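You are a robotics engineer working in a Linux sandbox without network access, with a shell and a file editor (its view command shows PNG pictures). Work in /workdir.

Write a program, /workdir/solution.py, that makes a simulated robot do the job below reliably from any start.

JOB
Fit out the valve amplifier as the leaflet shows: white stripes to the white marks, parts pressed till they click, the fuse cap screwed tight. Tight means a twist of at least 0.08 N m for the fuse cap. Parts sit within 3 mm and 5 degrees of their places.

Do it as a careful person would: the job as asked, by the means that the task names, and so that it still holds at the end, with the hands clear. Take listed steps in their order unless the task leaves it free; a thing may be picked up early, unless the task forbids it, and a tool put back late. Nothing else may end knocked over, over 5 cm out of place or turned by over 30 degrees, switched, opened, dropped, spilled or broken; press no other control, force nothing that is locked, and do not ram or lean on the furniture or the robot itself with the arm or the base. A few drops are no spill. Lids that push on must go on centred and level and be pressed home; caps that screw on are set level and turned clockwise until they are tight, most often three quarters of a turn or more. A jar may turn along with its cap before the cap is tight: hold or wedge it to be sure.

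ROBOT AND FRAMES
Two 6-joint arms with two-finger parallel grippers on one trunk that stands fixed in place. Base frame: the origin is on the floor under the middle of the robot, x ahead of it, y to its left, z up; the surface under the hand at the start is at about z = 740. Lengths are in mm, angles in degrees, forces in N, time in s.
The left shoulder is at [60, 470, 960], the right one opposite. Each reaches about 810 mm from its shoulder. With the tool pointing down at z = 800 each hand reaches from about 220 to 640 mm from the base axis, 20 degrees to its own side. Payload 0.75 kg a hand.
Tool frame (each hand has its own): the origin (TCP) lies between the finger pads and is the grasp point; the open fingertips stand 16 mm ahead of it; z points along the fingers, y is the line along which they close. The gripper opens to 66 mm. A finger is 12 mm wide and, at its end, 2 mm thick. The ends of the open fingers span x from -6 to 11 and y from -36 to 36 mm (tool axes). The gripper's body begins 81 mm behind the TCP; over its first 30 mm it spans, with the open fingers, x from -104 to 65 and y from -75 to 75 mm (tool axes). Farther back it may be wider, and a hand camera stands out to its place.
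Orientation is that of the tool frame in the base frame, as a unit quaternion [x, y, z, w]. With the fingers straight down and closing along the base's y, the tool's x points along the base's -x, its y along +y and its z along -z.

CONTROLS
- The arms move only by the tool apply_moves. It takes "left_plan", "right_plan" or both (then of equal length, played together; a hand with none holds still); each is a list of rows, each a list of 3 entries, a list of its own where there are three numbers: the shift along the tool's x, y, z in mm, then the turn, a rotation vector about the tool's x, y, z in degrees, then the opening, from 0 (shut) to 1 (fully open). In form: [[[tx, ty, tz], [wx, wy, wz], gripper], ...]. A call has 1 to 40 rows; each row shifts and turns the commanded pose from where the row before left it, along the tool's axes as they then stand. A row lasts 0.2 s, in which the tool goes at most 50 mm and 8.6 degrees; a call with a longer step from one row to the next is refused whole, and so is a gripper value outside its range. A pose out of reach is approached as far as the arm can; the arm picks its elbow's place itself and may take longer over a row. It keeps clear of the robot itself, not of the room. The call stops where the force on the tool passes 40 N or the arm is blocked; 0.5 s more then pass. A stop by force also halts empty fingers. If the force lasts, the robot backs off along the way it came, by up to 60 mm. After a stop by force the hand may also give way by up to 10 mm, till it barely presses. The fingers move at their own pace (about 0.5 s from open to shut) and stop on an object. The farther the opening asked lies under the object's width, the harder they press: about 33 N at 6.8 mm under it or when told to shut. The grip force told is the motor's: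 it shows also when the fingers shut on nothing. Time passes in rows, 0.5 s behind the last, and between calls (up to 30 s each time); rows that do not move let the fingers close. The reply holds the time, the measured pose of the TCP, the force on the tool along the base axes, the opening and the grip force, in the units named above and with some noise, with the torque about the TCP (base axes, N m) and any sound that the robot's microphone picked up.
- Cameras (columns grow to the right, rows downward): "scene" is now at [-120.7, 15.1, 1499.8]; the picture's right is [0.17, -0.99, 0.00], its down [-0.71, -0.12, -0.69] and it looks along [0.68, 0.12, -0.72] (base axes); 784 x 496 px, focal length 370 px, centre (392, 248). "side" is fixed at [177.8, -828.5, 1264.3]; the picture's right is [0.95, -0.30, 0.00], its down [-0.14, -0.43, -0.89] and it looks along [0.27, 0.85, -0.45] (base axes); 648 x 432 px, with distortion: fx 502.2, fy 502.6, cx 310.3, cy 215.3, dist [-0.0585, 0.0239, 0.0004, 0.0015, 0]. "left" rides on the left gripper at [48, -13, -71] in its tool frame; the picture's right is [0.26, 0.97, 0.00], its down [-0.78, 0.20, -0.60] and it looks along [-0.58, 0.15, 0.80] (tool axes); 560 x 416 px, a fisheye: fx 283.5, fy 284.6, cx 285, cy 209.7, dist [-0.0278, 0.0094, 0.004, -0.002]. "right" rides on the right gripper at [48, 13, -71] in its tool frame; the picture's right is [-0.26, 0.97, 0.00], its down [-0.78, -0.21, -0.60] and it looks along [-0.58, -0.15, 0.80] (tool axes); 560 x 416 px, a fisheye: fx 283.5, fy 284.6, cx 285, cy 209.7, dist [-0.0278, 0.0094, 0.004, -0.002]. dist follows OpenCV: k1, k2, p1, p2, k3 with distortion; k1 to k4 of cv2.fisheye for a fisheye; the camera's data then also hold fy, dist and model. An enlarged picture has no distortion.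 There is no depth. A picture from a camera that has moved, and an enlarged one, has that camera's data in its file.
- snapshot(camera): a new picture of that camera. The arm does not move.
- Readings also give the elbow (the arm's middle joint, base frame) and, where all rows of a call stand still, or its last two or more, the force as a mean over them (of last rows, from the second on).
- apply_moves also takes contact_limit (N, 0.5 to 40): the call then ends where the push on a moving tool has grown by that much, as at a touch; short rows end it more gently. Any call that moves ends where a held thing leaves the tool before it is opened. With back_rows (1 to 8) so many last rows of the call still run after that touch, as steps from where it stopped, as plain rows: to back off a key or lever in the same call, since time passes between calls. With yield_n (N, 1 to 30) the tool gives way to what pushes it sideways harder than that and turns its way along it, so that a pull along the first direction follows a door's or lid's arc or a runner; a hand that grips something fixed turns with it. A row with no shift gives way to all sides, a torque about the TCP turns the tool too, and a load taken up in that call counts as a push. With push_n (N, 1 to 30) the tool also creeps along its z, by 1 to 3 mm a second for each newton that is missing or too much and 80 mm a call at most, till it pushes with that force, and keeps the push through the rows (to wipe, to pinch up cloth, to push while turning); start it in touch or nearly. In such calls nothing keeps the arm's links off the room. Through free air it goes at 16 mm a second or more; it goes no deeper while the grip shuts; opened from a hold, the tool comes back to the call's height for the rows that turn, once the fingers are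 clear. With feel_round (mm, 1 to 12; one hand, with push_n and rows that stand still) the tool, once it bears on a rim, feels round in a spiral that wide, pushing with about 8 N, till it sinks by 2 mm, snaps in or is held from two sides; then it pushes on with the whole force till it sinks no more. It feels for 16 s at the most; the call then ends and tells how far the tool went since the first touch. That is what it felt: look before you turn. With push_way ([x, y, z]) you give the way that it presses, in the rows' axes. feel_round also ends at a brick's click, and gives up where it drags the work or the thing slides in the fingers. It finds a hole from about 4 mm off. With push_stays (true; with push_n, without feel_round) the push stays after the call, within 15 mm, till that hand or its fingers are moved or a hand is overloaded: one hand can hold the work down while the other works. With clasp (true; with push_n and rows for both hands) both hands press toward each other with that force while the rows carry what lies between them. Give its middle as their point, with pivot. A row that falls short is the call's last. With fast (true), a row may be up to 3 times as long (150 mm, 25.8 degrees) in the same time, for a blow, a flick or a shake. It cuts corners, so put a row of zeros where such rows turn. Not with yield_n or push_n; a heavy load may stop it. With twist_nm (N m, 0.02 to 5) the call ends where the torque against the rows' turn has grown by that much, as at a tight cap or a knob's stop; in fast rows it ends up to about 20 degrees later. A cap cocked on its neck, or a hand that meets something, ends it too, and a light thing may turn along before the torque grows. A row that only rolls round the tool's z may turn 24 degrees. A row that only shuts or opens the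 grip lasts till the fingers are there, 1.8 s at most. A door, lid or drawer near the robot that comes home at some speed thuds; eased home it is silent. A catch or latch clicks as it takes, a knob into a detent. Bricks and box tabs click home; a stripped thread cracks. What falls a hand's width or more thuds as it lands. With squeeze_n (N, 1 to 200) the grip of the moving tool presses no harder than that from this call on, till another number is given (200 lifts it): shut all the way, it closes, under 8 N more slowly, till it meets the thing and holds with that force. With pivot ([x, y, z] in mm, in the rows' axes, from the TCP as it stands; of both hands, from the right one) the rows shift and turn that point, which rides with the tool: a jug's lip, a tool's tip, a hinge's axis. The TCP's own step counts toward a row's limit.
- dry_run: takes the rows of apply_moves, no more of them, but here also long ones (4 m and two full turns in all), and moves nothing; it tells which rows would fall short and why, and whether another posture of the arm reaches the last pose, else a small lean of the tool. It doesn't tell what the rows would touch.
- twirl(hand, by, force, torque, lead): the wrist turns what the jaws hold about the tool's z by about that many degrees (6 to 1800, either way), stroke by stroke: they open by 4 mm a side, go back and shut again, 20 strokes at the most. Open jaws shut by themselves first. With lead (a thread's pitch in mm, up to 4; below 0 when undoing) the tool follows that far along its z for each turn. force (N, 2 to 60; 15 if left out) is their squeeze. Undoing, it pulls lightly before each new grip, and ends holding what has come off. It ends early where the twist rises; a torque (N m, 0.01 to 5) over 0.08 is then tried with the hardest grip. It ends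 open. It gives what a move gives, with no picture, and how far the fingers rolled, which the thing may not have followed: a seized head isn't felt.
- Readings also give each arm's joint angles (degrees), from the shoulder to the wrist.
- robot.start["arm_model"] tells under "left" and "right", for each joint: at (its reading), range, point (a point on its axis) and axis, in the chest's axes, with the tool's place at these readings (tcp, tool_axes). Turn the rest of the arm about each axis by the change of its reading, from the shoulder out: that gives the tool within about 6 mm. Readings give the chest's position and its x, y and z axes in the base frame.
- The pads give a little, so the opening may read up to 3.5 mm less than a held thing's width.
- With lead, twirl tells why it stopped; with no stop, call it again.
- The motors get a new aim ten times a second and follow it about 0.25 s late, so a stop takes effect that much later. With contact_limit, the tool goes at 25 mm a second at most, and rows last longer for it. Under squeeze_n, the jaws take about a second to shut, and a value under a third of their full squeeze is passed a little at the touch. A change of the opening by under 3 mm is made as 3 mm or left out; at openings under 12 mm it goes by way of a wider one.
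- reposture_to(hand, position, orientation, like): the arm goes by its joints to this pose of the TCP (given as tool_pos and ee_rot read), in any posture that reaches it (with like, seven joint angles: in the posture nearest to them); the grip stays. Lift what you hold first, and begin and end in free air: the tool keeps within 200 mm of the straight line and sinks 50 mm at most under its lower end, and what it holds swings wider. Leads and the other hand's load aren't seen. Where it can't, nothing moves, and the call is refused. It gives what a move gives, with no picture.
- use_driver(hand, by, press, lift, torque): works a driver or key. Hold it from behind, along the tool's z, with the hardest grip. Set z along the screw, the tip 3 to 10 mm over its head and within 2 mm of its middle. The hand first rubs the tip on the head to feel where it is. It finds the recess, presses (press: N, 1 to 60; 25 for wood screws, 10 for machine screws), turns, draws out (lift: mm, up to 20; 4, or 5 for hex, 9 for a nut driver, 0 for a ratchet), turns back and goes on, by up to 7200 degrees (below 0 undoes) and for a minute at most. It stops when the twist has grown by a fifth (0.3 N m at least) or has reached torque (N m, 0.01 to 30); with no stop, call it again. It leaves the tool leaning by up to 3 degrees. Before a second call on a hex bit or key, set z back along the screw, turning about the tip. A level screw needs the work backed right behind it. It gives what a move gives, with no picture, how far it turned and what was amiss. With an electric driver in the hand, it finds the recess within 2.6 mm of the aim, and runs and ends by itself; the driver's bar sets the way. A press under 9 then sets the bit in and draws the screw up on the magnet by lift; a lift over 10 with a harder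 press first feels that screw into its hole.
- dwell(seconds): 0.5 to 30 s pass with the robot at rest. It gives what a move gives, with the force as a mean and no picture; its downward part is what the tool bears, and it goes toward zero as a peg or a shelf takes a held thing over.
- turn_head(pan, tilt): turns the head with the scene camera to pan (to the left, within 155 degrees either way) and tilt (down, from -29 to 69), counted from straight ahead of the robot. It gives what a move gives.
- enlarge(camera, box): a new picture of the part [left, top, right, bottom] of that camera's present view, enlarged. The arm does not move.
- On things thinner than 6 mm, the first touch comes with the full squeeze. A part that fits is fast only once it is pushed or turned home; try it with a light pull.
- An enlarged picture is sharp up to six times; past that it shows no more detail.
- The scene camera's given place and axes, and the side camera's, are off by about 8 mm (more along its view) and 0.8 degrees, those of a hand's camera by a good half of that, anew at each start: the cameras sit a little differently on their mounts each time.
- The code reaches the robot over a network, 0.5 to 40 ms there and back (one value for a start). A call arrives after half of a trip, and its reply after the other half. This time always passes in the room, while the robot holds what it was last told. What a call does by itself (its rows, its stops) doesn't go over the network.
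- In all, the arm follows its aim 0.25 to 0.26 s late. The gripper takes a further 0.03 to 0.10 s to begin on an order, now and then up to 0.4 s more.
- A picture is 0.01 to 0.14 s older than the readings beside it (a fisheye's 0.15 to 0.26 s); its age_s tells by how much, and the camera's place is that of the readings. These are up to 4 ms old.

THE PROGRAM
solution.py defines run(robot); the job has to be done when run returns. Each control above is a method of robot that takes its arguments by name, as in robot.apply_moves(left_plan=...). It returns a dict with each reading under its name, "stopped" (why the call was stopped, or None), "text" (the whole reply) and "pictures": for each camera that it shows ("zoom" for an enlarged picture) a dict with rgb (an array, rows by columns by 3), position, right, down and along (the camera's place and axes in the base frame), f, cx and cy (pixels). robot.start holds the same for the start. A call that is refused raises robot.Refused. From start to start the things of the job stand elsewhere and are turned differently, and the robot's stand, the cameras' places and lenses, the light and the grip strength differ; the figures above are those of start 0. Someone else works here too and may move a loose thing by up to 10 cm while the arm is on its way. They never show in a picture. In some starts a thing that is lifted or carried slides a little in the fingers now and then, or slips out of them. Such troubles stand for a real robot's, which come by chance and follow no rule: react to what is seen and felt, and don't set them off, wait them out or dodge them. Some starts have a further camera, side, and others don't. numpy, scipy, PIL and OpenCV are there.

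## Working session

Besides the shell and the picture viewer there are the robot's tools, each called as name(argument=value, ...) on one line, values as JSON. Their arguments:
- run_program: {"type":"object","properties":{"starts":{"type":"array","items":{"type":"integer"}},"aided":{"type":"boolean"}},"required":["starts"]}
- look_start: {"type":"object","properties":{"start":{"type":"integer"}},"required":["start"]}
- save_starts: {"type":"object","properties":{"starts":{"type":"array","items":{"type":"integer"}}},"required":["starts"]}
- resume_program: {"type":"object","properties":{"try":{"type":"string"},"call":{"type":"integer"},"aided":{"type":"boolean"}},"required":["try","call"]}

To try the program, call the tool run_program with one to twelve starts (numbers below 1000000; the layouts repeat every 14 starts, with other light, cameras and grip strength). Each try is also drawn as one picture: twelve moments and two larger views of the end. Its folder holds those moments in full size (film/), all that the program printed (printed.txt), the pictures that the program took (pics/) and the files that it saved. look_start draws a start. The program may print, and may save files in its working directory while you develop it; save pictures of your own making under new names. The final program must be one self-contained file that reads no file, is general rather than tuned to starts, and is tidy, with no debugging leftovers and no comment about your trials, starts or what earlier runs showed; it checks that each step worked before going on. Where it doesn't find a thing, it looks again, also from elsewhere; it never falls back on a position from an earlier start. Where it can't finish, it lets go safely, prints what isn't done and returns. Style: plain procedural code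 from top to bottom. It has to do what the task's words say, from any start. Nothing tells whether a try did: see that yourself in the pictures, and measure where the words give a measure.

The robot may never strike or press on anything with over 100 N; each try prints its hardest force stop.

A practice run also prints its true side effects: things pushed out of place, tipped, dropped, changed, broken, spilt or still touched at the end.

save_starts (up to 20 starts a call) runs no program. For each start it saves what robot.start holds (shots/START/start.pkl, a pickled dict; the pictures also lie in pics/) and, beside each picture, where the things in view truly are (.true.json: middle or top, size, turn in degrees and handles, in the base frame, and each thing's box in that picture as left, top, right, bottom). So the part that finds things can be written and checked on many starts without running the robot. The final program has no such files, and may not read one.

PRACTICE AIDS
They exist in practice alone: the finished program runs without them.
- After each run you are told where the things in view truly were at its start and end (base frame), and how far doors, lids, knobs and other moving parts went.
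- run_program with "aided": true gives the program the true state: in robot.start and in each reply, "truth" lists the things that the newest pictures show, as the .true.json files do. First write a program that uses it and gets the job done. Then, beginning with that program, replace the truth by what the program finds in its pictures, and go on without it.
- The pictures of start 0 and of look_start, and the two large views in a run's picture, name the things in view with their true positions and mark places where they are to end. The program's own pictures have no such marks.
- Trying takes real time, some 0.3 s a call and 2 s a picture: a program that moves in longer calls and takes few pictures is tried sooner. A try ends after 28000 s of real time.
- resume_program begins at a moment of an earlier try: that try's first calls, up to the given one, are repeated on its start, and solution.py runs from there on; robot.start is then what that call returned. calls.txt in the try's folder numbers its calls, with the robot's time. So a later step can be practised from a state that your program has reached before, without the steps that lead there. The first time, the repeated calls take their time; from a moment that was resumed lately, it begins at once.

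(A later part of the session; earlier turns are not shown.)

```bash
cd /workdir; cat src/65_start.py src/70_slide.py src/90_run.py
```

```text
# ---------------------------------------------------------------------------------------------
# Getting the lie of the land
# ---------------------------------------------------------------------------------------------
FOOTPRINT = np.array([(x, y, 0) for x in (-152, 152) for y in (-100, 100)], float)


def begin(robot):
    state.robot, state.heard, state.lenses = robot, "", robot.start["pictures"]
    world.fitted, world.loose, world.refuted, world.trays = [], [], [], []
    for hand in HANDS:
        arms[hand] = Record(offsets=np.zeros(7), mount=MOUNT[hand], trim=np.zeros((2, 6)), opening=OPENING, load=None)
    note(robot.start)
    for hand in HANDS:
        reset_aim(hand)
    follow({hand: paced(hand, [joints(hand), HOME[hand]]) for hand in HANDS})
    note(robot.turn_head(pan=2, tilt=47))
    state.head = told_pose(robot.snapshot(camera="scene")["pictures"]["scene"])


def way_to_go(T, goal):
    return norm(carry(goal, FOOTPRINT) - carry(T, FOOTPRINT), axis=1).max()


def chassis_view(camera, T, points=FOOTPRINT * 1.15):
    view = look(camera, carry(T, points))
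    view.covers += [solid for part in world.fitted for solid in placed(T, solids_of(part))]
    return view


def find_chassis():
    """Find the chassis anywhere on the table with the scene camera."""
    view = look("scene", np.array([(x, y, DECK) for x in (230, 760) for y in (-170, 280)]))
    r, g, b = view.rgb.transpose(2, 0, 1)
    red = ((r > 1.7 * g) & (r > 1.7 * b) & (r > 60) & (g < 1.35 * b + 8)).astype(np.uint8)
    red = cv2.morphologyEx(cv2.morphologyEx(red, cv2.MORPH_OPEN, disc(1)), cv2.MORPH_CLOSE, disc(4))
    (x, y), _, turn = cv2.minAreaRect(on_level(view, largest_patch(red), DECK)[:, :2].astype(np.float32))
    view, found = look("scene", ball(np.array([x + 15, y, DECK]), 210)[[0, 1, 3, 4]]), []
    covers = view.covers
    for T in [shift(x + 15, y, DECK) @ rz(turn + quarter) for quarter in (0, 90, 180, 270)]:
        view.covers = covers + [solid for part in world.fitted for solid in placed(T, solids_of(part))]
        found.append(fit([view], chassis_outline, T, freedom(T, (10, 10, 0), (0, 0, 2)), 4, 2))
    best = max(found, key=lambda f: f.support)
    if best.score < 0.3:
        raise Trouble("the chassis is not in view")
    world.chassis = best.pose
    return view


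def check_chassis():
    """Look where the chassis is now; tell by how much it has moved."""
    before = world.chassis
    found = fit([chassis_view("scene", before)], chassis_outline, before, freedom(before, (6, 6, 0), (0, 0, 2)), 4)
    world.chassis = found.pose
    if found.score < 0.4:
        park(*HANDS)
        find_chassis()
    return way_to_go(before, world.chassis)


def aimed(hand, point, tilt, roll, side):
    """The tool's pose at a point, leaning away from the shoulder."""
    return shift(*point) @ rz(heading(point - SHOULDER[hand])) @ ry(-tilt) @ rx(side) @ DOWN @ rz(roll)


def calibrate():
    """Find the joints' offsets and the cameras' places from pictures of the fingers and the chassis."""
    first = camera_sighting(find_chassis(), chassis_outline, world.chassis, 8, 0.7, 4)
    state.first_chassis, state.sightings, state.calibration = world.chassis, [], np.zeros(29)
    for hand in HANDS:
        for opening in (30, OPENING):
            edges = finger_edges(grip(hand, opening))
            view = look(hand, carry(tool(hand), [(10, -48, 16), (10, 48, 16), (-20, 0, -20), (22, 0, 16)]))
            view.covers = []
            state.sightings.append((hand, None, camera_sighting(view, lambda eye: edges, tool(hand), 4.5, 0.4, 8)))
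            solve_calibration()
        for tilt, roll, side, far in ((25, 0, 0, 170), (25, 130, 0, 190), (50, 20, 25, 190), (15, -130, 0, 190),
                                      (40, -30, -30, 150)):
            T = aimed(hand, world.chassis[:3, 3] - [30, SIDE[hand] * 30, 0], tilt, roll, side) @ shift(-25, 0, -far)
            inward = unit(SHOULDER[hand] - T[:3, 3]) * [1, 1, 0]
            postures = posture(hand, np.array([shift(*inward * d) @ T for d in range(0, 300, 10)]))
            for q in postures[postures[:, 4] > 10][:1]:
                follow({hand: paced(hand, [joints(hand), q])}, 2)
                seen = camera_sighting(chassis_view(hand, world.chassis), chassis_outline, world.chassis, 8, 2.5, 6)
                if seen.score > 0.45:
                    state.sightings.append((hand, arms[hand].motors, seen))
                misfits = solve_calibration()
        follow({hand: paced(hand, [joints(hand), HOME[hand]])})
    seen = camera_sighting(chassis_view("scene", world.chassis), chassis_outline, world.chassis, 8, 0.7, 4)
    if seen.score < 0.4 or way_to_go(inv(first.camera), inv(seen.camera)) > 5 or len(misfits) < 11:
        raise Trouble("the chassis did not stay in view")
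    state.head = world.chassis @ seen.camera


def wanted_kinds():
    kinds = [job.kind for job in JOBS if job not in world.fitted]
    for arm in arms.values():
        if arm.load:
            kinds.remove(arm.load.kind)
    return kinds


def survey():
    """Look the whole table over for the trays, the leaflet and the parts that are still to be fitted."""
    park(*HANDS)
    tiles = [look("scene", np.array([(x, y, LYING) for x in xs for y in ys]))
             for xs in ((240, 540), (510, 830)) for ys in ((200, 570), (-130, 240), (-470, -90))]
    tiles[0].covers += chassis_solids()
    plan = plan_view(tiles, (220, -520), (860, 620))
    find_trays(plan)
    paper = on_level(plan, largest_patch(cv2.erode(colours(plan)["pale"], disc(4)) > 0.5)[::5], TABLE)
    world.backdrop = []
    if paper[:, 0].min() > 680:
        world.backdrop = [hull(np.vstack([paper, paper + [150, 0, 0], paper + [150, 0, 300], paper + [60, 0, 300]]) - 6 * X)]
    world.loose = find_parts(plan, wanted_kinds())
    map_room()


def search(kind):
    """Look for a part that the scene camera does not show with the hands' cameras, patch by patch."""
    side = 1 if kind.pins or kind is SCREEN else -1
    patches = [(x, side * y) for y in (230, 430, 0, -230, -430) for x in (620, 380)]
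    for x, y in patches:
        hand = "left" if y > 0 else "right"
        spots = np.array([aimed(hand, np.array([x, y, LYING]), tilt, roll, 0) @ shift(-25, 0, -250)
                          for tilt in range(0, 60, 10) for roll in (0, 180)])
        spots = np.array([along(C[:3, 3], [x, y, LYING] - C[:3, 3], C[:3, 0]) for C in spots @ arms[hand].mount])
        postures = posture(hand, spots @ inv(arms[hand].mount))
        cost = strain(postures) + (spots[:, 2, 2] + 1) * 10
        if not np.isfinite(cost.min()):
            continue
        park(OTHER[hand])
        travel(hand, postures[cost.argmin()], 2)
        view = look(hand, ball(np.array([x, y, LYING]), 170)[[0, 1, 3, 4]])
        view.covers += chassis_solids() + [solids_of(part)[0] for part in world.loose]
        world.loose += find_parts(plan_view([view], (x - 180, y - 170), (x + 180, y + 170)), [kind])
        if any(part.kind is kind for part in world.loose):
            return map_room()
    world.refuted = []
    raise Trouble(f"the {kind.name} is not to be seen")


# ---------------------------------------------------------------------------------------------
# Drawing the chassis up to where the hands can work on it from above
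# ---------------------------------------------------------------------------------------------
HANDLES = ([((x, y), max(height - 4.5, 11.5), 2 * radius, range(0, 360, 15)) for x, y, radius, height, _ in SOCKETS]
           + [(TRANSFORMER, 26, 50, (90, 270)), (FUSE_HOLDER, 14, 18, range(0, 360, 15))])   # place, height, width, turns


def chassis_goal():
    """Square to the table's front edge, between the trays, with the fuse holder right under a hand."""
    yaw = heading(world.chassis[:3, 0])
    yaw += np.clip(90 * round(yaw / 90) - yaw, -15, 15)
    corners = carry(rz(yaw), FOOTPRINT)
    left, right = (carry(T, TRAY_SOLIDS[0].points)[:, 1] for T in world.trays)
    low, high = right.max() + 16 - corners[:, 1].min(), left.min() - 16 - corners[:, 1].max()
    places = [shift(242 - corners[:, 0].min(), y, DECK) @ rz(yaw)
              for y in np.linspace(min(low, (low + high) / 2), max(high, (low + high) / 2), 30)]
    reach = lambda T: min(norm(carry(T, (*FUSE_HOLDER, 0))[:2] - SHOULDER[hand][:2]) for hand in HANDS)
    return min(places, key=lambda T: abs(T[1, 3] - 25) + 5 * max(reach(T) - 583, 0))


def handle_options(hand, goal):
    """For each of the chassis' stout features, a hand's best grasps for sliding it to the goal."""
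    pull, options = unit(goal[:3, 3] - world.chassis[:3, 3]), []
    for place, height, width, turns in HANDLES:
        rows, holds = grasps([height], range(-56, 57, 8), turns)
        holds = shift(*place) @ holds
        poses = world.chassis @ holds
        cost = (pose_costs(hand, poses, width + 12, [backed(40), lambda T: between(world.chassis, goal, 0.5) @ holds])
                + strain(posture(hand, goal @ holds)) + (rows[:, 1] / 45) ** 2 + 2 * (1 - (poses[:, :3, 1] @ pull) ** 2))
        options += [Record(hold=holds[i], cost=cost[i], width=width, point=carry(poses[i], PAD))
                    for i in np.argsort(cost)[:12:2] if cost[i] < 20]
    return options


def choose_handles(goal):
    """Two grasps, well apart, that share the pull about evenly."""
    pull, pairs = unit(goal[:3, 3] - world.chassis[:3, 3]), []
    for a, b in itertools.product(*(handle_options(hand, goal) for hand in HANDS)):
        span = b.point - a.point
        if norm(span) > 110:
            couple = np.cross((a.point + b.point) / 2 - world.chassis[:3, 3], pull)[2] / norm(span)
            pairs.append((a.cost + b.cost + 8 * abs(couple) + 400 / norm(span), a, b))
    for _, *pair in sorted(pairs, key=lambda entry: entry[0])[:150]:
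        left, right = (posture(hand, world.chassis @ handle.hold) for hand, handle in zip(HANDS, pair))
        if gap(arm_points("left", left, OPENING), arm_solids("right", right, OPENING)) > 30:
            return dict(zip(HANDS, pair))
    return None


def drag(goal):
    """With both hands on the chassis, pull it along by as much force as it turns out to take."""
    start = world.chassis
    holds = {hand: shift(z=-3) @ inv(start) @ tool(hand) for hand in HANDS}
    widths = {hand: arms[hand].width for hand in HANDS}
    first = here = np.array([carry(tool(hand), PAD) for hand in HANDS])
    pulls = np.array([4 * unit(goal[:3, 3] - start[:3, 3])] * 2)
    for _ in range(35):
        left = way_to_go(world.chassis, goal)
        if left < 8 or any(abs(arms[hand].width - widths[hand]) > 4 for hand in HANDS):
            break
        want, plans = between(world.chassis, goal, min(1, 22 / left)), {}
        for hand, pull in zip(HANDS, pulls):
            path = line(hand, world.chassis @ holds[hand], want @ holds[hand], 8)
            plans[hand] = rows_along(hand, path, [jacobian(hand, q, PAD)[:, :3] @ pull for q in path])
        play(plans, 0)
        wanted = carry(want @ inv(world.chassis), here)
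        here = np.array([carry(tool(hand), PAD) for hand in HANDS])
        pulls += 0.11 * (wanted - here) * [1, 1, 0]
        pulls *= np.minimum(1, 24 / norm(pulls, axis=1))[:, None]
        turn = rz(heading(here[1] - here[0]) - heading(first[1] - first[0]))
        world.chassis = shift(*here.mean(0)[:2]) @ turn @ shift(*-first.mean(0)[:2]) @ start
    play({hand: rows_along(hand, line(hand, tool(hand), world.chassis @ holds[hand], 8)) for hand in HANDS})


def slide_chassis(goal):
    for _ in range(5):
        if way_to_go(world.chassis, goal) < 22:
            return
        map_room()
        stops = (between(world.chassis, goal, share) for share in (1, 0.6, 0.3))
        stop, handles = next(((T, h) for T in stops for h in [choose_handles(T)] if h), (None, None))
        if not handles:
            raise Trouble("there is no hold on the chassis")
        for hand, handle in handles.items():
            arms[hand].opening = handle.width + 12
            travel(hand, posture(hand, world.chassis @ handle.hold @ shift(z=-40)))
            straight(hand, world.chassis @ handle.hold, 8)
            settle_at(hand, world.chassis @ handle.hold, PAD, 1.5)
        for hand in HANDS:
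            grip(hand, 0)
        if all(arms[hand].width > handle.width - 6 for hand, handle in handles.items()):
            drag(stop)
        for hand, handle in handles.items():
            grip(hand, handle.width + 14)
        map_room()
        for hand in HANDS:
            withdraw(hand)
        park(*HANDS)
        check_chassis()


# ---------------------------------------------------------------------------------------------
# The job, in the leaflet's order: the part, its place, the height of its foot when it is home
# and the heights above that at which it has to pass a rim.
# ---------------------------------------------------------------------------------------------
STEPS = ([(COVER, TRANSFORMER, 0, (51, 40)), (FUSE, FUSE_HOLDER, 0, (20,)), (CAP, FUSE_HOLDER, 12, (20,))]
         + [(CAPACITOR, place, 0, (12,)) for place in CLAMPS]
         + [(SMALL, socket[:2], 12.7, (10,)) for socket in SOCKETS[:2]] + [(BROWN, SOCKETS[4][:2], 17, (14,))]
         + [(SCREEN, socket[:2], 0, (69, 13)) for socket in SOCKETS[:2]]
         + [(LARGE, socket[:2], 17, (14,)) for socket in SOCKETS[2:4]]
         + [(kind, SHAFTS[i], 3, (13,)) for kind, i in ((BLACK_KNOB, 1), (GREY_KNOB, 0), (GREY_KNOB, 2))])
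JOBS = [Record(kind=kind, pose=shift(*place, z), rims=rims, stop=6 * (kind is CAP), clicks=kind not in (COVER, FUSE, CAP))
        for kind, place, z, rims in STEPS]


def get_bearings():
    for attempt in range(3):
        try:
            calibrate()
            return survey()
        except Trouble as trouble:
            print(f"Trouble: {trouble}.")
            follow({hand: paced(hand, [joints(hand), HOME[hand]]) for hand in HANDS})
    raise Trouble("the chassis and its trays are not to be seen")


def clear_the_way(goal):
    """Move the parts that the chassis would push along."""
    stand, way = (hull(np.vstack([carry(T, FOOTPRINT + z * Z) for T in poses for z in (50, -50)]))
                  for poses in ([world.chassis], [world.chassis, goal]))
    for part in list(world.loose):
        points = carry(part.pose, part.kind.points)
        if gap(points, [way]) < min(8, gap(points, [stand]) - 4) and best_pick([part], picks_to_move):
            set_down(pick_up([part], picks_to_move).hand, keep_off=[way])


def draw_up(tolerance):
    """Bring the chassis to where the hands can work on it, if it is farther off than that."""
    goal = chassis_goal()
    if way_to_go(world.chassis, goal) > tolerance:
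        clear_hands()
        clear_the_way(goal)
        slide_chassis(goal)
        survey()


def clear_hands(keep=False):
    """Take the hands off whatever they are at and park them; they may keep a part that is ready to be fitted."""
    for hand, arm in arms.items():
        if not arm.load or arm.width < max(arm.load.width - 6, 1):
            arm.load = None
            grip(hand, arm.width + 12)
    for hand, arm in sorted(arms.items(), key=lambda item: item[1].load is not None):
        for _ in range(3):
            if clearance(arm_points(hand, joints(hand), arm.width, arm.load)[None])[0] < 12:
                withdraw(hand, 35)
        if arm.load and not (keep and 0 < arm.load.tries < 3):
            set_down(hand)
        park(hand)


def persist(step, *arguments):
    """Do a step; after a trouble, clear the hands, look everything over and try again."""
    for attempt in range(8):
        try:
            if attempt:
                clear_hands(keep=True)
                moved = check_chassis()
                survey()
                if moved > 30 and step is not draw_up:
                    draw_up(60)
            return step(*arguments)
        except Trouble as trouble:
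            print(f"Trouble: {trouble}.")
    raise Trouble("a step failed again and again")


def run(robot):
    undone = [f"the {job.kind.name} is not fitted" for job in JOBS]
    undone.insert(3, "the fuse cap is not screwed tight")
    try:
        begin(robot)
        get_bearings()
        persist(draw_up, 30)
        for job in JOBS:
            for step in [fit_part] + [tighten] * (job.kind is CAP):
                persist(step, job)
                undone.pop(0)
    except (Trouble, robot.Refused) as trouble:
        print(f"Giving up: {trouble}.")
    for _ in range(3):
        try:
            clear_hands()
            break
        except (Trouble, robot.Refused) as trouble:
            print(f"Trouble: {trouble}.")
    print("Not done: " + "; ".join(undone) + "." if undone else "The amplifier is fitted out.")
```

```bash
cd /workdir; cat src/75_pick.py src/80_fit.py
```

```text
# ---------------------------------------------------------------------------------------------
# Picking parts up, looking them over, passing them on and setting them down
# ---------------------------------------------------------------------------------------------
TURNS = np.arange(0, 360, 0.5)
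CLEAR = 0.18


def part_view(camera, kind, T, border):
    return look(camera, ball(middle_of(kind, T), np.hypot(kind.radius, kind.height / 2) + border))


def flipped(kind, T):
    return T @ shift(z=kind.height) @ ry(180)


def stripe_signs(view, kind, T):
    """For each turn of a part at T about its axis, how clearly the view shows its stripe there, or NaN where it
    doesn't show that side. The stripe is an even, pale bar; a gleam on a valve's base fades towards its edges."""
    out, side = (np.column_stack([sin(TURNS + a), -cos(TURNS + a), 0 * TURNS]) for a in (0, 90))
    if kind.pins:
        (radius, _), (_, neck), *_ = kind.profile
        middles = np.array([(radius + 0.3) * out + z * Z for z in np.linspace(0.2, 0.8, 9) * neck])
        width, facing = 3.1, (unit((carry(inv(T), view.camera[:3, 3]) - middles[4]) * [1, 1, 0]) * out).sum(1) > 0.5
    else:
        middles = np.array([r * out + (kind.height + 0.2) * Z for r in np.linspace(0.35, 0.8, 9) * kind.radius])
        width, facing = 2.2, True
    points = carry(T, middles + np.linspace(-width, width, 7)[:, None, None, None] * side)
    light = np.log(sample(view.rgb, project(view, points)).min(-1) + 15)
    fading = np.ptp(light[2:5], axis=0) + np.maximum(light[[1, 5]] - light[[0, 6]], 0).mean(0)
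    steps = light[2:5].min(0) - light[[1, 5]].mean(0) - fading * bool(kind.pins)
    covered = hidden(points[::3].reshape(-1, 3), view.camera[:3, 3], view.covers, 0.5).reshape(3, 9, -1).any(0)
    clarity = np.sort(np.where(covered | ~inside(view, project(view, points[3])), -9, steps), 0)[-3 if kind.pins else 4]
    return np.where(facing & (clarity > -9), np.maximum(clarity, 0), np.nan)


def stripe_turn(signs):
    """The turn at which some views show the stripe, and in how many of them; if in none, where they saw least."""
    seen, signs = np.isfinite(signs), np.nan_to_num(signs)
    near = maximum_filter1d(signs, 21, mode="wrap")
    if near.max() < CLEAR:
        return TURNS[gaussian_filter1d(seen.any(0) + 0.01 * seen.sum(0), 20, mode="wrap").argmin()], 0
    best = np.argmax((near * (near >= CLEAR)).sum(0) + 0.01 * signs.sum(0))
    weights = np.maximum(signs - 0.5 * near, 0).sum(0)[(np.arange(-20, 21) + best) % len(TURNS)]
    return TURNS[best] + np.linspace(-10, 10, 41) @ weights / weights.sum(), (near[:, best] >= CLEAR).sum()


def look_closely(hand, part):
    """Measure a loose part's pose with the hand's camera."""
    kind = part.kind
    view = part_view(hand, kind, part.pose, 22)
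    view.covers += chassis_solids() + [solids_of(other)[0] for other in world.loose if other is not part]
    guesses = [part.pose] + [flipped(kind, part.pose)] * (part.stance == "lying" and kind is not SCREEN)
    found = max((fit([view], kind.outline, T, leeway(kind, part.stance, T, 6, 3), 5) for T in guesses),
                key=lambda f: f.score * paint_score(view, kind, f.pose) ** 0.5)
    turn, clarity = stripe_turn(stripe_signs(view, kind, found.pose), 1) if kind in KNOBS else (0, 1)
    if found.score < 0.3 or clarity < 0.25:
        world.loose.remove(part)
        world.refuted.append(part)
        raise Trouble(f"the {kind.name} is not where it was")
    part.pose = found.pose @ rz(turn)


def load_leeway(T, slide=3, swing=5):
    """How a part may shift in the fingers of a tool at T."""
    return freedom(T @ shift(*PAD), (slide, 0.5, slide), (0.8, swing, 0.8))


def measure_load(hand, view, slide=3, swing=5):
    load, T = arms[hand].load, tool(hand)
    found = fit([view], load.kind.outline, T @ load.pose, load_leeway(T, slide, swing), 4)
    load.pose = inv(T) @ found.pose
    return found.score


def close_on(hand, kind, T, width):
    """Shut the fingers on the part at T, which brings it into line with them; it is then the hand's load."""
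    if not width - 6 < grip(hand, 0) < width + 2.5:
        return False
    pose = inv(tool(hand)) @ T
    middle = pose[:3, 3] + pose[:3, 2] * ((PAD - pose[:3, 3]) @ pose[:3, 2])
    if kind is COVER:
        square = np.cross(pose[:3, 0], Y * np.sign(pose[1, 0]))
    else:
        square = np.cross(pose[:3, 2], pose[:3, 2] * [1, 0, 1])
    pose = shift(*middle * [1, 0, 1]) @ turned(np.degrees(square)) @ shift(*-middle) @ pose
    arms[hand].load = Record(kind=kind, pose=pose, width=arms[hand].width, tries=0)
    return True


def approach(hand, T):
    """A posture from which the hand's camera sees the place of a grasp at T."""
    for back, up in ((65, 0), (45, 25), (25, 40), (40, 0), (25, 0)):
        q = posture(hand, shift(z=up) @ T @ shift(z=-back), 2)
        if np.abs(q - posture(hand, T, 0)).max() < 60:
            return q
    raise Trouble("a place is out of reach")


def pick_up(parts, choose):
    """Pick up the part that is easiest to get; choose(hand, part) tells the ways of doing so."""
    option = best_pick(parts, choose)
    if not option:
        raise Trouble(f"there is no grasp on the {parts[0].kind.name}")
    hand, part = option.hand, option.part
    park(OTHER[hand])
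    for _ in range(3):
        arms[hand].opening = OPENING
        travel(hand, approach(hand, part.pose @ option.hold), 2)
        look_closely(hand, part)
        option = best_pick([part], lambda taker, _: choose(hand, part) if taker == hand else [])
        if not option:
            raise Trouble(f"there is no grasp on the {part.kind.name}")
        goal = part.pose @ option.hold
        if np.abs(posture(hand, goal) - joints(hand)).max() < 45 and norm(turn_of(inv(tool(hand)) @ goal)) < 25:
            break
    else:
        travel(hand, approach(hand, goal))
    arms[hand].opening = option.opening
    straight(hand, goal @ shift(z=-24))
    straight(hand, goal, 5)
    settle_at(hand, goal, PAD, 1, 3)
    world.loose.remove(part)
    map_room()
    if not close_on(hand, part.kind, part.pose, option.width):
        grip(hand, option.opening)
        straight(hand, goal @ shift(z=-24))
        raise Trouble(f"the grasp on the {part.kind.name} missed")
    straight(hand, shift(z=30) @ goal, 6)
    check_hold(hand)
    return option


def check_hold(hand):
    if arms[hand].width < arms[hand].load.width - 6 or arms[hand].width < 1:
        name, arms[hand].load = arms[hand].load.kind.name, None
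        raise Trouble(f"the {name} slipped out of the hand")


def show(hand, point, facing):
    """Hold a point of the load up with a direction of it (both in the tool's frame) towards the scene camera."""
    eye, arm = state.head[:3, 3], arms[hand]
    places = [(x, -SIDE[hand] * y, z) for x in (260, 360) for y in (90, 220) for z in (1000, 1100)]
    poses = np.array([along(place, eye - place, Z) @ rz(spin) for place in np.array(places) for spin in range(0, 360, 15)])
    poses = poses @ inv(along(point, facing, np.roll(facing, 1) + 0.1))
    q = posture(hand, poses)
    cost = strain(q) + np.nan_to_num(np.abs(q - joints(hand)).max(1)) / 40 + norm(poses[:, :3, 3] - eye, axis=1) / 150
    other = arm_solids(OTHER[hand], joints(OTHER[hand]), OPENING)
    for i in np.argsort(cost)[:min(40, np.isfinite(cost).sum())]:
        points = arm_points(hand, q[i], arm.width, arm.load)
        if (clearance(points[None])[0] >= 20 and gap(points, other) > 40 and points[:-len(FOREARM_POINTS), 0].min() > 80
                and not hidden(ball(carry(poses[i], point), 20), eye, forearm_solids(hand, q[i]) + other).any()):
            travel(hand, q[i], 2)
            T = tool(hand) @ arm.load.pose
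            view = part_view("scene", arm.load.kind, T, 12)
            found = fit([view], arm.load.kind.outline, T, freedom(frame(carry(T, Z * 20)), (3, 3, 3), (1.5, 1.5, 1.5)), 4)
            return view, found.pose
    raise Trouble("the part can't be shown to the camera")


def find_stripe(hand, sides, signs=()):
    """Show the scene camera some sides of the held valve till its stripe is found; tell whether it was."""
    load, sides, signs = arms[hand].load, list(sides), list(signs)
    while True:
        turn, clarity = stripe_turn(signs)
        side = min(sides, key=lambda side: abs(wrap(side - turn)), default=turn + 180)
        if clarity > CLEAR or abs(wrap(side - turn)) > 70:
            load.pose = load.pose @ rz(turn)
            return clarity > CLEAR
        sides.remove(side)
        view, T = show(hand, carry(load.pose, 10 * Z), load.pose[:3, :3] @ (sin(side), -cos(side), -0.2))
        signs.append(stripe_signs(view, load.kind, T))


def end_is_closed(view, T):
    """Whether the upper end of the screen at T is evenly lit, as the inside of a tube is not."""
    points = carry(T, np.vstack([ring_points(r, SCREEN.height, 24) for r in (3, 6, 9, 12, 14)]))
    light = np.log(sample(view.rgb, project(view, points)).mean(-1) + 10)
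    return np.ptp(np.percentile(light, (5, 95))) < 0.1


def look_over(hand):
    """Find out just how a long part lies in the hand that picked it up."""
    load = arms[hand].load
    view = part_view(hand, load.kind, tool(hand) @ load.pose, 12)
    if measure_load(hand, view) < 0.2:
        raise Trouble(f"the {load.kind.name} is not to be seen in the hand")
    axis = load.pose[:3, 2]
    ahead = unit(Z - axis * axis[2])
    if load.kind.pins:
        find_stripe(hand, heading(ahead @ load.pose[:3, :3]) + np.arange(0, 181, 45),
                    [stripe_signs(view, load.kind, tool(hand) @ load.pose)])
    if load.kind is SCREEN:
        view, T = show(hand, carry(load.pose, Z * SCREEN.height), unit(axis + 0.7 * ahead))
        if not end_is_closed(view, T):
            load.pose = flipped(SCREEN, load.pose)


def hand_over(giver, plan):
    """Pass the load to the other hand."""
    taker, load = OTHER[giver], arms[giver].load
    travel(giver, posture(giver, plan.pose))
    T = tool(giver) @ load.pose
    arms[taker].opening = plan.opening
    travel(taker, posture(taker, T @ shift(z=55) @ plan.hold, 0), 2)
    check_hold(giver)
    T = tool(giver) @ load.pose
    found = fit([part_view(taker, load.kind, T, 15)], load.kind.outline, T,
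                freedom(T @ shift(z=load.kind.height / 2), (3, 3, 2), (1.5, 1.5, 0)), 4)
    T = found.pose if found.score > 0.25 else T
    straight(taker, T @ plan.hold, 6)
    settle_at(taker, T @ plan.hold, PAD, 1, 3)
    if not close_on(taker, load.kind, T, plan.width):
        grip(taker, plan.opening)
        straight(taker, T @ shift(z=55) @ plan.hold)
        raise Trouble(f"the {load.kind.name} was not taken over")
    arms[giver].load = None
    grip(giver, load.width + 14)
    straight(giver, tool(giver) @ shift(z=-60), 12, 0)
    park(giver)
    return taker


def set_down(hand, job=None, keep_off=()):
    """Set the load down clear of some solids, and if for a job, where it is easy to take for that."""
    load = arms[hand].load
    rest = best_rest(hand, job, keep_off)
    goal = rest @ inv(load.pose)
    travel(hand, posture(hand, shift(z=25) @ goal, 0))
    straight(hand, shift(z=3) @ goal, 6)
    straight(hand, shift(z=-1.5) @ goal, 2)
    arms[hand].load = None
    world.loose.append(Record(kind=load.kind, stance="lying" if load.kind in LONG else "standing", pose=rest, score=1))
    grip(hand, load.width + 13)
    withdraw(hand)
    map_room()
    if load.kind in LONG and rest[2, 2] > 0.1:
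        survey()


def roll_aside(part, way):
    """Push a lying part sideways with shut fingertips."""
    hand = min(HANDS, key=lambda hand: best_push(hand, part, way)[1])
    park(OTHER[hand])
    arms[hand].opening = OPENING
    travel(hand, approach(hand, best_push(hand, part, way)[0]), 2)
    look_closely(hand, part)
    start, cost = best_push(hand, part, way)
    if cost < 30:
        grip(hand, 0, 8)
        travel(hand, posture(hand, shift(z=25) @ start, 0))
        straight(hand, start, 5)
        settle_at(hand, start, TIP, 1, 3)
        straight(hand, shift(*way + 3 * unit(way)) @ start, 1.5)
        withdraw(hand)
        survey()


def make_room(parts, choose):
    """If it is hard to pick up any of the parts, move a neighbour away, or roll one of them clear."""
    option = best_pick(parts, choose)
    cost = option.cost if option else 45
    distance = lambda other: min(norm(other.pose[:3, 3] - part.pose[:3, 3]) for part in parts)
    for other in sorted(world.loose, key=distance) if cost > 12 else ():
        if other.kind not in (FUSE, parts[0].kind) and distance(other) < 220:
            freed = best_pick(parts, choose, other)
            if freed and freed.cost < cost - 5 and best_pick([other], picks_to_move):
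                hand = pick_up([other], picks_to_move).hand
                return set_down(hand, keep_off=[drum(170, TABLE, DECK, freed.part.pose[:2, 3])])
    for part, distance in itertools.product(parts, (12, -12, 24, -24)) if cost > 20 else ():
        way = distance * unit(np.cross(Z, part.pose[:3, 2]))
        rolled = Record(**{**vars(part), "pose": shift(*way) @ part.pose})
        freed = part.stance == "lying" and best_pick([rolled], choose, part)
        if freed and freed.cost < cost - 6 and min(best_push(hand, part, way)[1] for hand in HANDS) < 20:
            return roll_aside(part, way)


# ---------------------------------------------------------------------------------------------
# Fitting parts
# ---------------------------------------------------------------------------------------------
FEELING = np.vstack([np.zeros((1, 3)), ring_points(1.2, 0, 6), ring_points(2.4, 0, 8)])
TIGHT = 0.14        # N m


def loose(kind):
    if not any(part.kind is kind for part in world.loose):
        search(kind)
    return [part for part in world.loose if part.kind is kind]


def take_long(job):
    """Pick a long part up across its body and pass it to the hand that is to fit it."""
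    for _ in range(3):
        make_room(loose(job.kind), picks_across)
        giver = pick_up(loose(job.kind), picks_across).hand
        look_over(giver)
        plan = plan_handover(giver, job)
        if plan:
            return hand_over(giver, plan)
        set_down(giver)
    raise Trouble(f"the {job.kind.name} can't be passed on")


def take_short(job):
    """Pick a standing part up with a hand that can fit it, if need be after moving it."""
    seats = {hand: seat_grasps(hand, job) for hand in HANDS}
    for detour in (7, 14, 22, 30):
        def choose(hand, part):
            moves = picks_to_move(hand, part) if job.kind is not FUSE else []
            for option in moves:
                option.cost += seats[hand][1].min(initial=5) + detour
            return picks_to_fit(hand, part, seats[hand]) + moves

        make_room(loose(job.kind), choose)
        option = pick_up(loose(job.kind), choose)
        if option.fits:
            return option.hand
        set_down(option.hand, job)
    raise Trouble(f"no hand can fit the {job.kind.name}")


def seat_view(hand, job):
    around = np.clip(job.pose[:3, 3] * [1, 1, 0] + ring_points(110, 0, 8), (-150, -100, 0), (150, 100, 0))
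    fingers = carry(inv(world.chassis) @ tool(hand), ball(PAD, 25))
    return chassis_view(hand, world.chassis, np.vstack([around, fingers]))


def chassis_seen(view, job):
    """The chassis' pose as a hand's camera shows it round a job's seat."""
    found = fit([view], chassis_outline, world.chassis, freedom(world.chassis @ job.pose, (4, 4, 3), (1, 1, 1)), 4)
    if found.score < 0.4:
        raise Trouble("the chassis is not where it was")
    return found.pose


def line_up(hand, job):
    """Bring the load over its seat, and tell the seat's pose as the hand's camera sees it."""
    load = arms[hand].load
    if job.kind.pins and not find_stripe(hand, np.arange(-157.5, 180, 45)):
        raise Trouble(f"the stripe of the {job.kind.name} is not to be seen")
    spins = np.array([rz(spin) for spin in SPINS.get(job.kind, [0])])
    cost = seat_costs(hand, job, spins @ inv(load.pose))
    if not np.isfinite(cost.min()):
        raise Trouble(f"the seat of the {job.kind.name} is out of reach")
    seat = job.pose @ spins[cost.argmin()]
    park(OTHER[hand])
    travel(hand, posture(hand, world.chassis @ seat @ shift(z=job.rims[0] + 20) @ inv(load.pose), 0), 2)
    check_hold(hand)
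    view = seat_view(hand, job)
    if measure_load(hand, view, 2, 3) < 0.2:
        raise Trouble(f"the {job.kind.name} is not to be seen in the hand")
    if job.kind in KNOBS:
        load.pose = load.pose @ rz(stripe_turn(stripe_signs(view, job.kind, tool(hand) @ load.pose), 1)[0])
    view.covers += placed(tool(hand), solids_of(load))
    return chassis_seen(view, job) @ seat


def height_over(hand, seat):
    return (inv(seat) @ tool(hand) @ arms[hand].load.pose)[2, 3]


def bear_down(hand, seat, height, force=0):
    """Move the load down its seat's axis to a height, pressing with a force on top of that."""
    load = arms[hand].load
    path = line(hand, seat @ shift(z=height_over(hand, seat)) @ inv(load.pose), seat @ shift(z=height) @ inv(load.pose), 2)
    pushes = [jacobian(hand, q, load.pose[:3, 3])[:, :3] @ (-force * seat[:3, 2]) for q in path]
    play({hand: rows_along(hand, path, pushes)})
    return height_over(hand, seat)


def pass_rim(hand, seat, rim):
    """Lower the load past the height of a rim, feeling round where it comes to stand on that; tell where it went in."""
    load = arms[hand].load
    for offset in FEELING:
        aim = seat @ shift(*offset)
        above = aim @ shift(z=rim + 3.5) @ inv(load.pose)
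        straight(hand, above, 5)
        settle_at(hand, above, load.pose[:3, 3], 0.4, 4)
        if bear_down(hand, aim, rim - 8) < rim - 4:
            return aim
    raise Trouble(f"the {load.kind.name} does not go into its seat")


def press_home(hand, job, seat, forces):
    """Press the load into its seat, harder and harder, till it clicks or, if it has no click, is down."""
    height = bear_down(hand, seat, job.stop - 2)
    for force in forces:
        if "snap" in state.heard or height < job.stop + (-6 if job.clicks else 1):
            break
        height = bear_down(hand, seat, max(height - 5, job.stop - 4), force)
    bear_down(hand, seat, height - 0.1)


def press_on_top(job):
    """Press a part that stands in its seat home with shut fingertips."""
    rows, holds = grasps([job.kind.height], range(-36, 37, 6), range(0, 360, 15), [TIP[2]])
    poses = world.chassis @ job.pose @ shift(z=8) @ holds
    best = {hand: best_pose(hand, poses, (rows[:, 1] / 12) ** 2, 0, [lifted(35), lifted(-10)]) for hand in HANDS}
    hand = min(HANDS, key=lambda hand: best[hand][1])
    if best[hand][1] > 40:
        raise Trouble(f"the top of the {job.kind.name} is out of reach")
    park(OTHER[hand])
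    grip(hand, 0)
    travel(hand, posture(hand, shift(z=35) @ poses[best[hand][0]], 0), 2)
    seat, hold = chassis_seen(seat_view(hand, job), job) @ job.pose, holds[best[hand][0]]
    straight(hand, seat @ shift(z=job.stop + 10) @ hold, 6)
    settle_at(hand, seat @ shift(z=job.stop + 10) @ hold, TIP)
    arms[hand].load = Record(pose=inv(hold))
    try:
        press_home(hand, job, seat, (8, 14, 20, 25, 29) if job.clicks else (5,))
    finally:
        arms[hand].load = None
    withdraw(hand)
    return hand


def seat_error(camera, job):
    """How far above its seat the camera shows a fitted part; infinite if it doesn't show it there."""
    T = world.chassis @ job.pose @ shift(z=job.stop)
    view = part_view(camera, job.kind, T, 45)
    view.covers += placed(world.chassis, CHASSIS_SOLIDS + [solid for other in world.fitted if other is not job
                                                           for solid in solids_of(other)])
    found = fit([view], job.kind.outline, T, freedom(T, (1.5, 1.5, 4), (1, 1, 0)), 4)
    return (inv(T) @ found.pose)[2, 3] if found.score > 0.3 else np.inf


def seat_part(hand, job):
    """Put the load into its seat, press it in and let go."""
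    load = arms[hand].load
    load.tries += 1
    seat = line_up(hand, job)
    state.heard = ""
    for rim in job.rims:
        seat = pass_rim(hand, seat, rim)
    world.fitted.append(job)
    try:
        press_home(hand, job, seat, (5, 10, 15, 20, 25) if job.clicks else (4,))
    finally:
        arms[hand].load = None
        map_room()
    grip(hand, load.width + 10)
    withdraw(hand)


def fit_part(job):
    """Fit a part and make sure that it is home: by its click, or if it has none, by the look of it."""
    hand = next((hand for hand in HANDS if arms[hand].load), None)
    if job not in world.fitted:
        hand = hand or (take_long(job) if job.kind in LONG else take_short(job))
        seat_part(hand, job)
    for _ in range(3):
        if job.clicks and "snap" in state.heard:
            return
        error = seat_error(hand, job) if hand else np.inf
        if error > 10:
            park(*HANDS)
            error = seat_error("scene", job)
        if error < 3.5 and not job.clicks:
            return
        if error > 10:
            world.fitted.remove(job)
            raise Trouble(f"the {job.kind.name} is not in its seat")
        hand = press_on_top(job)
    raise Trouble(f"the {job.kind.name} does not go home")


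def tighten(job):
    """Screw the cap down, stroke by stroke, till two strokes running end at a twist that makes it tight."""
    holds = np.array([job.pose @ shift(z=19) @ rz(-turn) @ DOWN @ shift(*-PAD) for turn in np.arange(0, 360, 7.5)])
    hand = min(HANDS, key=lambda hand: np.median(strain(posture(hand, world.chassis @ holds))))

    def stroke(chassis):
        path = posture(hand, chassis @ holds, 0)
        path = np.roll(path, -np.nan_to_num(np.abs(path[:, 5] + 146 * SIDE[hand]), nan=360).argmin(), 0)[:40]
        if np.isnan(path).any():
            raise Trouble("the fuse cap is out of reach")
        return path

    park(OTHER[hand])
    arms[hand].opening = 40
    travel(hand, stroke(shift(z=40) @ world.chassis)[0], 2)
    path, stops = stroke(chassis_seen(seat_view(hand, job), job)), 0
    start = forward(hand, path[0])
    straight(hand, start, 6)
    for _ in range(8):
        follow({hand: paced(hand, [joints(hand), path[0]], spin=8.2)})
        settle_at(hand, start, PAD, 1, 3)
        if grip(hand, 0, 28) < 2 * CAP.radius - 6:
            raise Trouble("the fuse cap is not on its holder")
        stops = stops + 1 if play({hand: rows_along(hand, path[1:])}, twist_nm=TIGHT) else 0
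        grip(hand, 38)
        if stops == 2:
            return withdraw(hand)
    raise Trouble("the fuse cap does not get tight")
```

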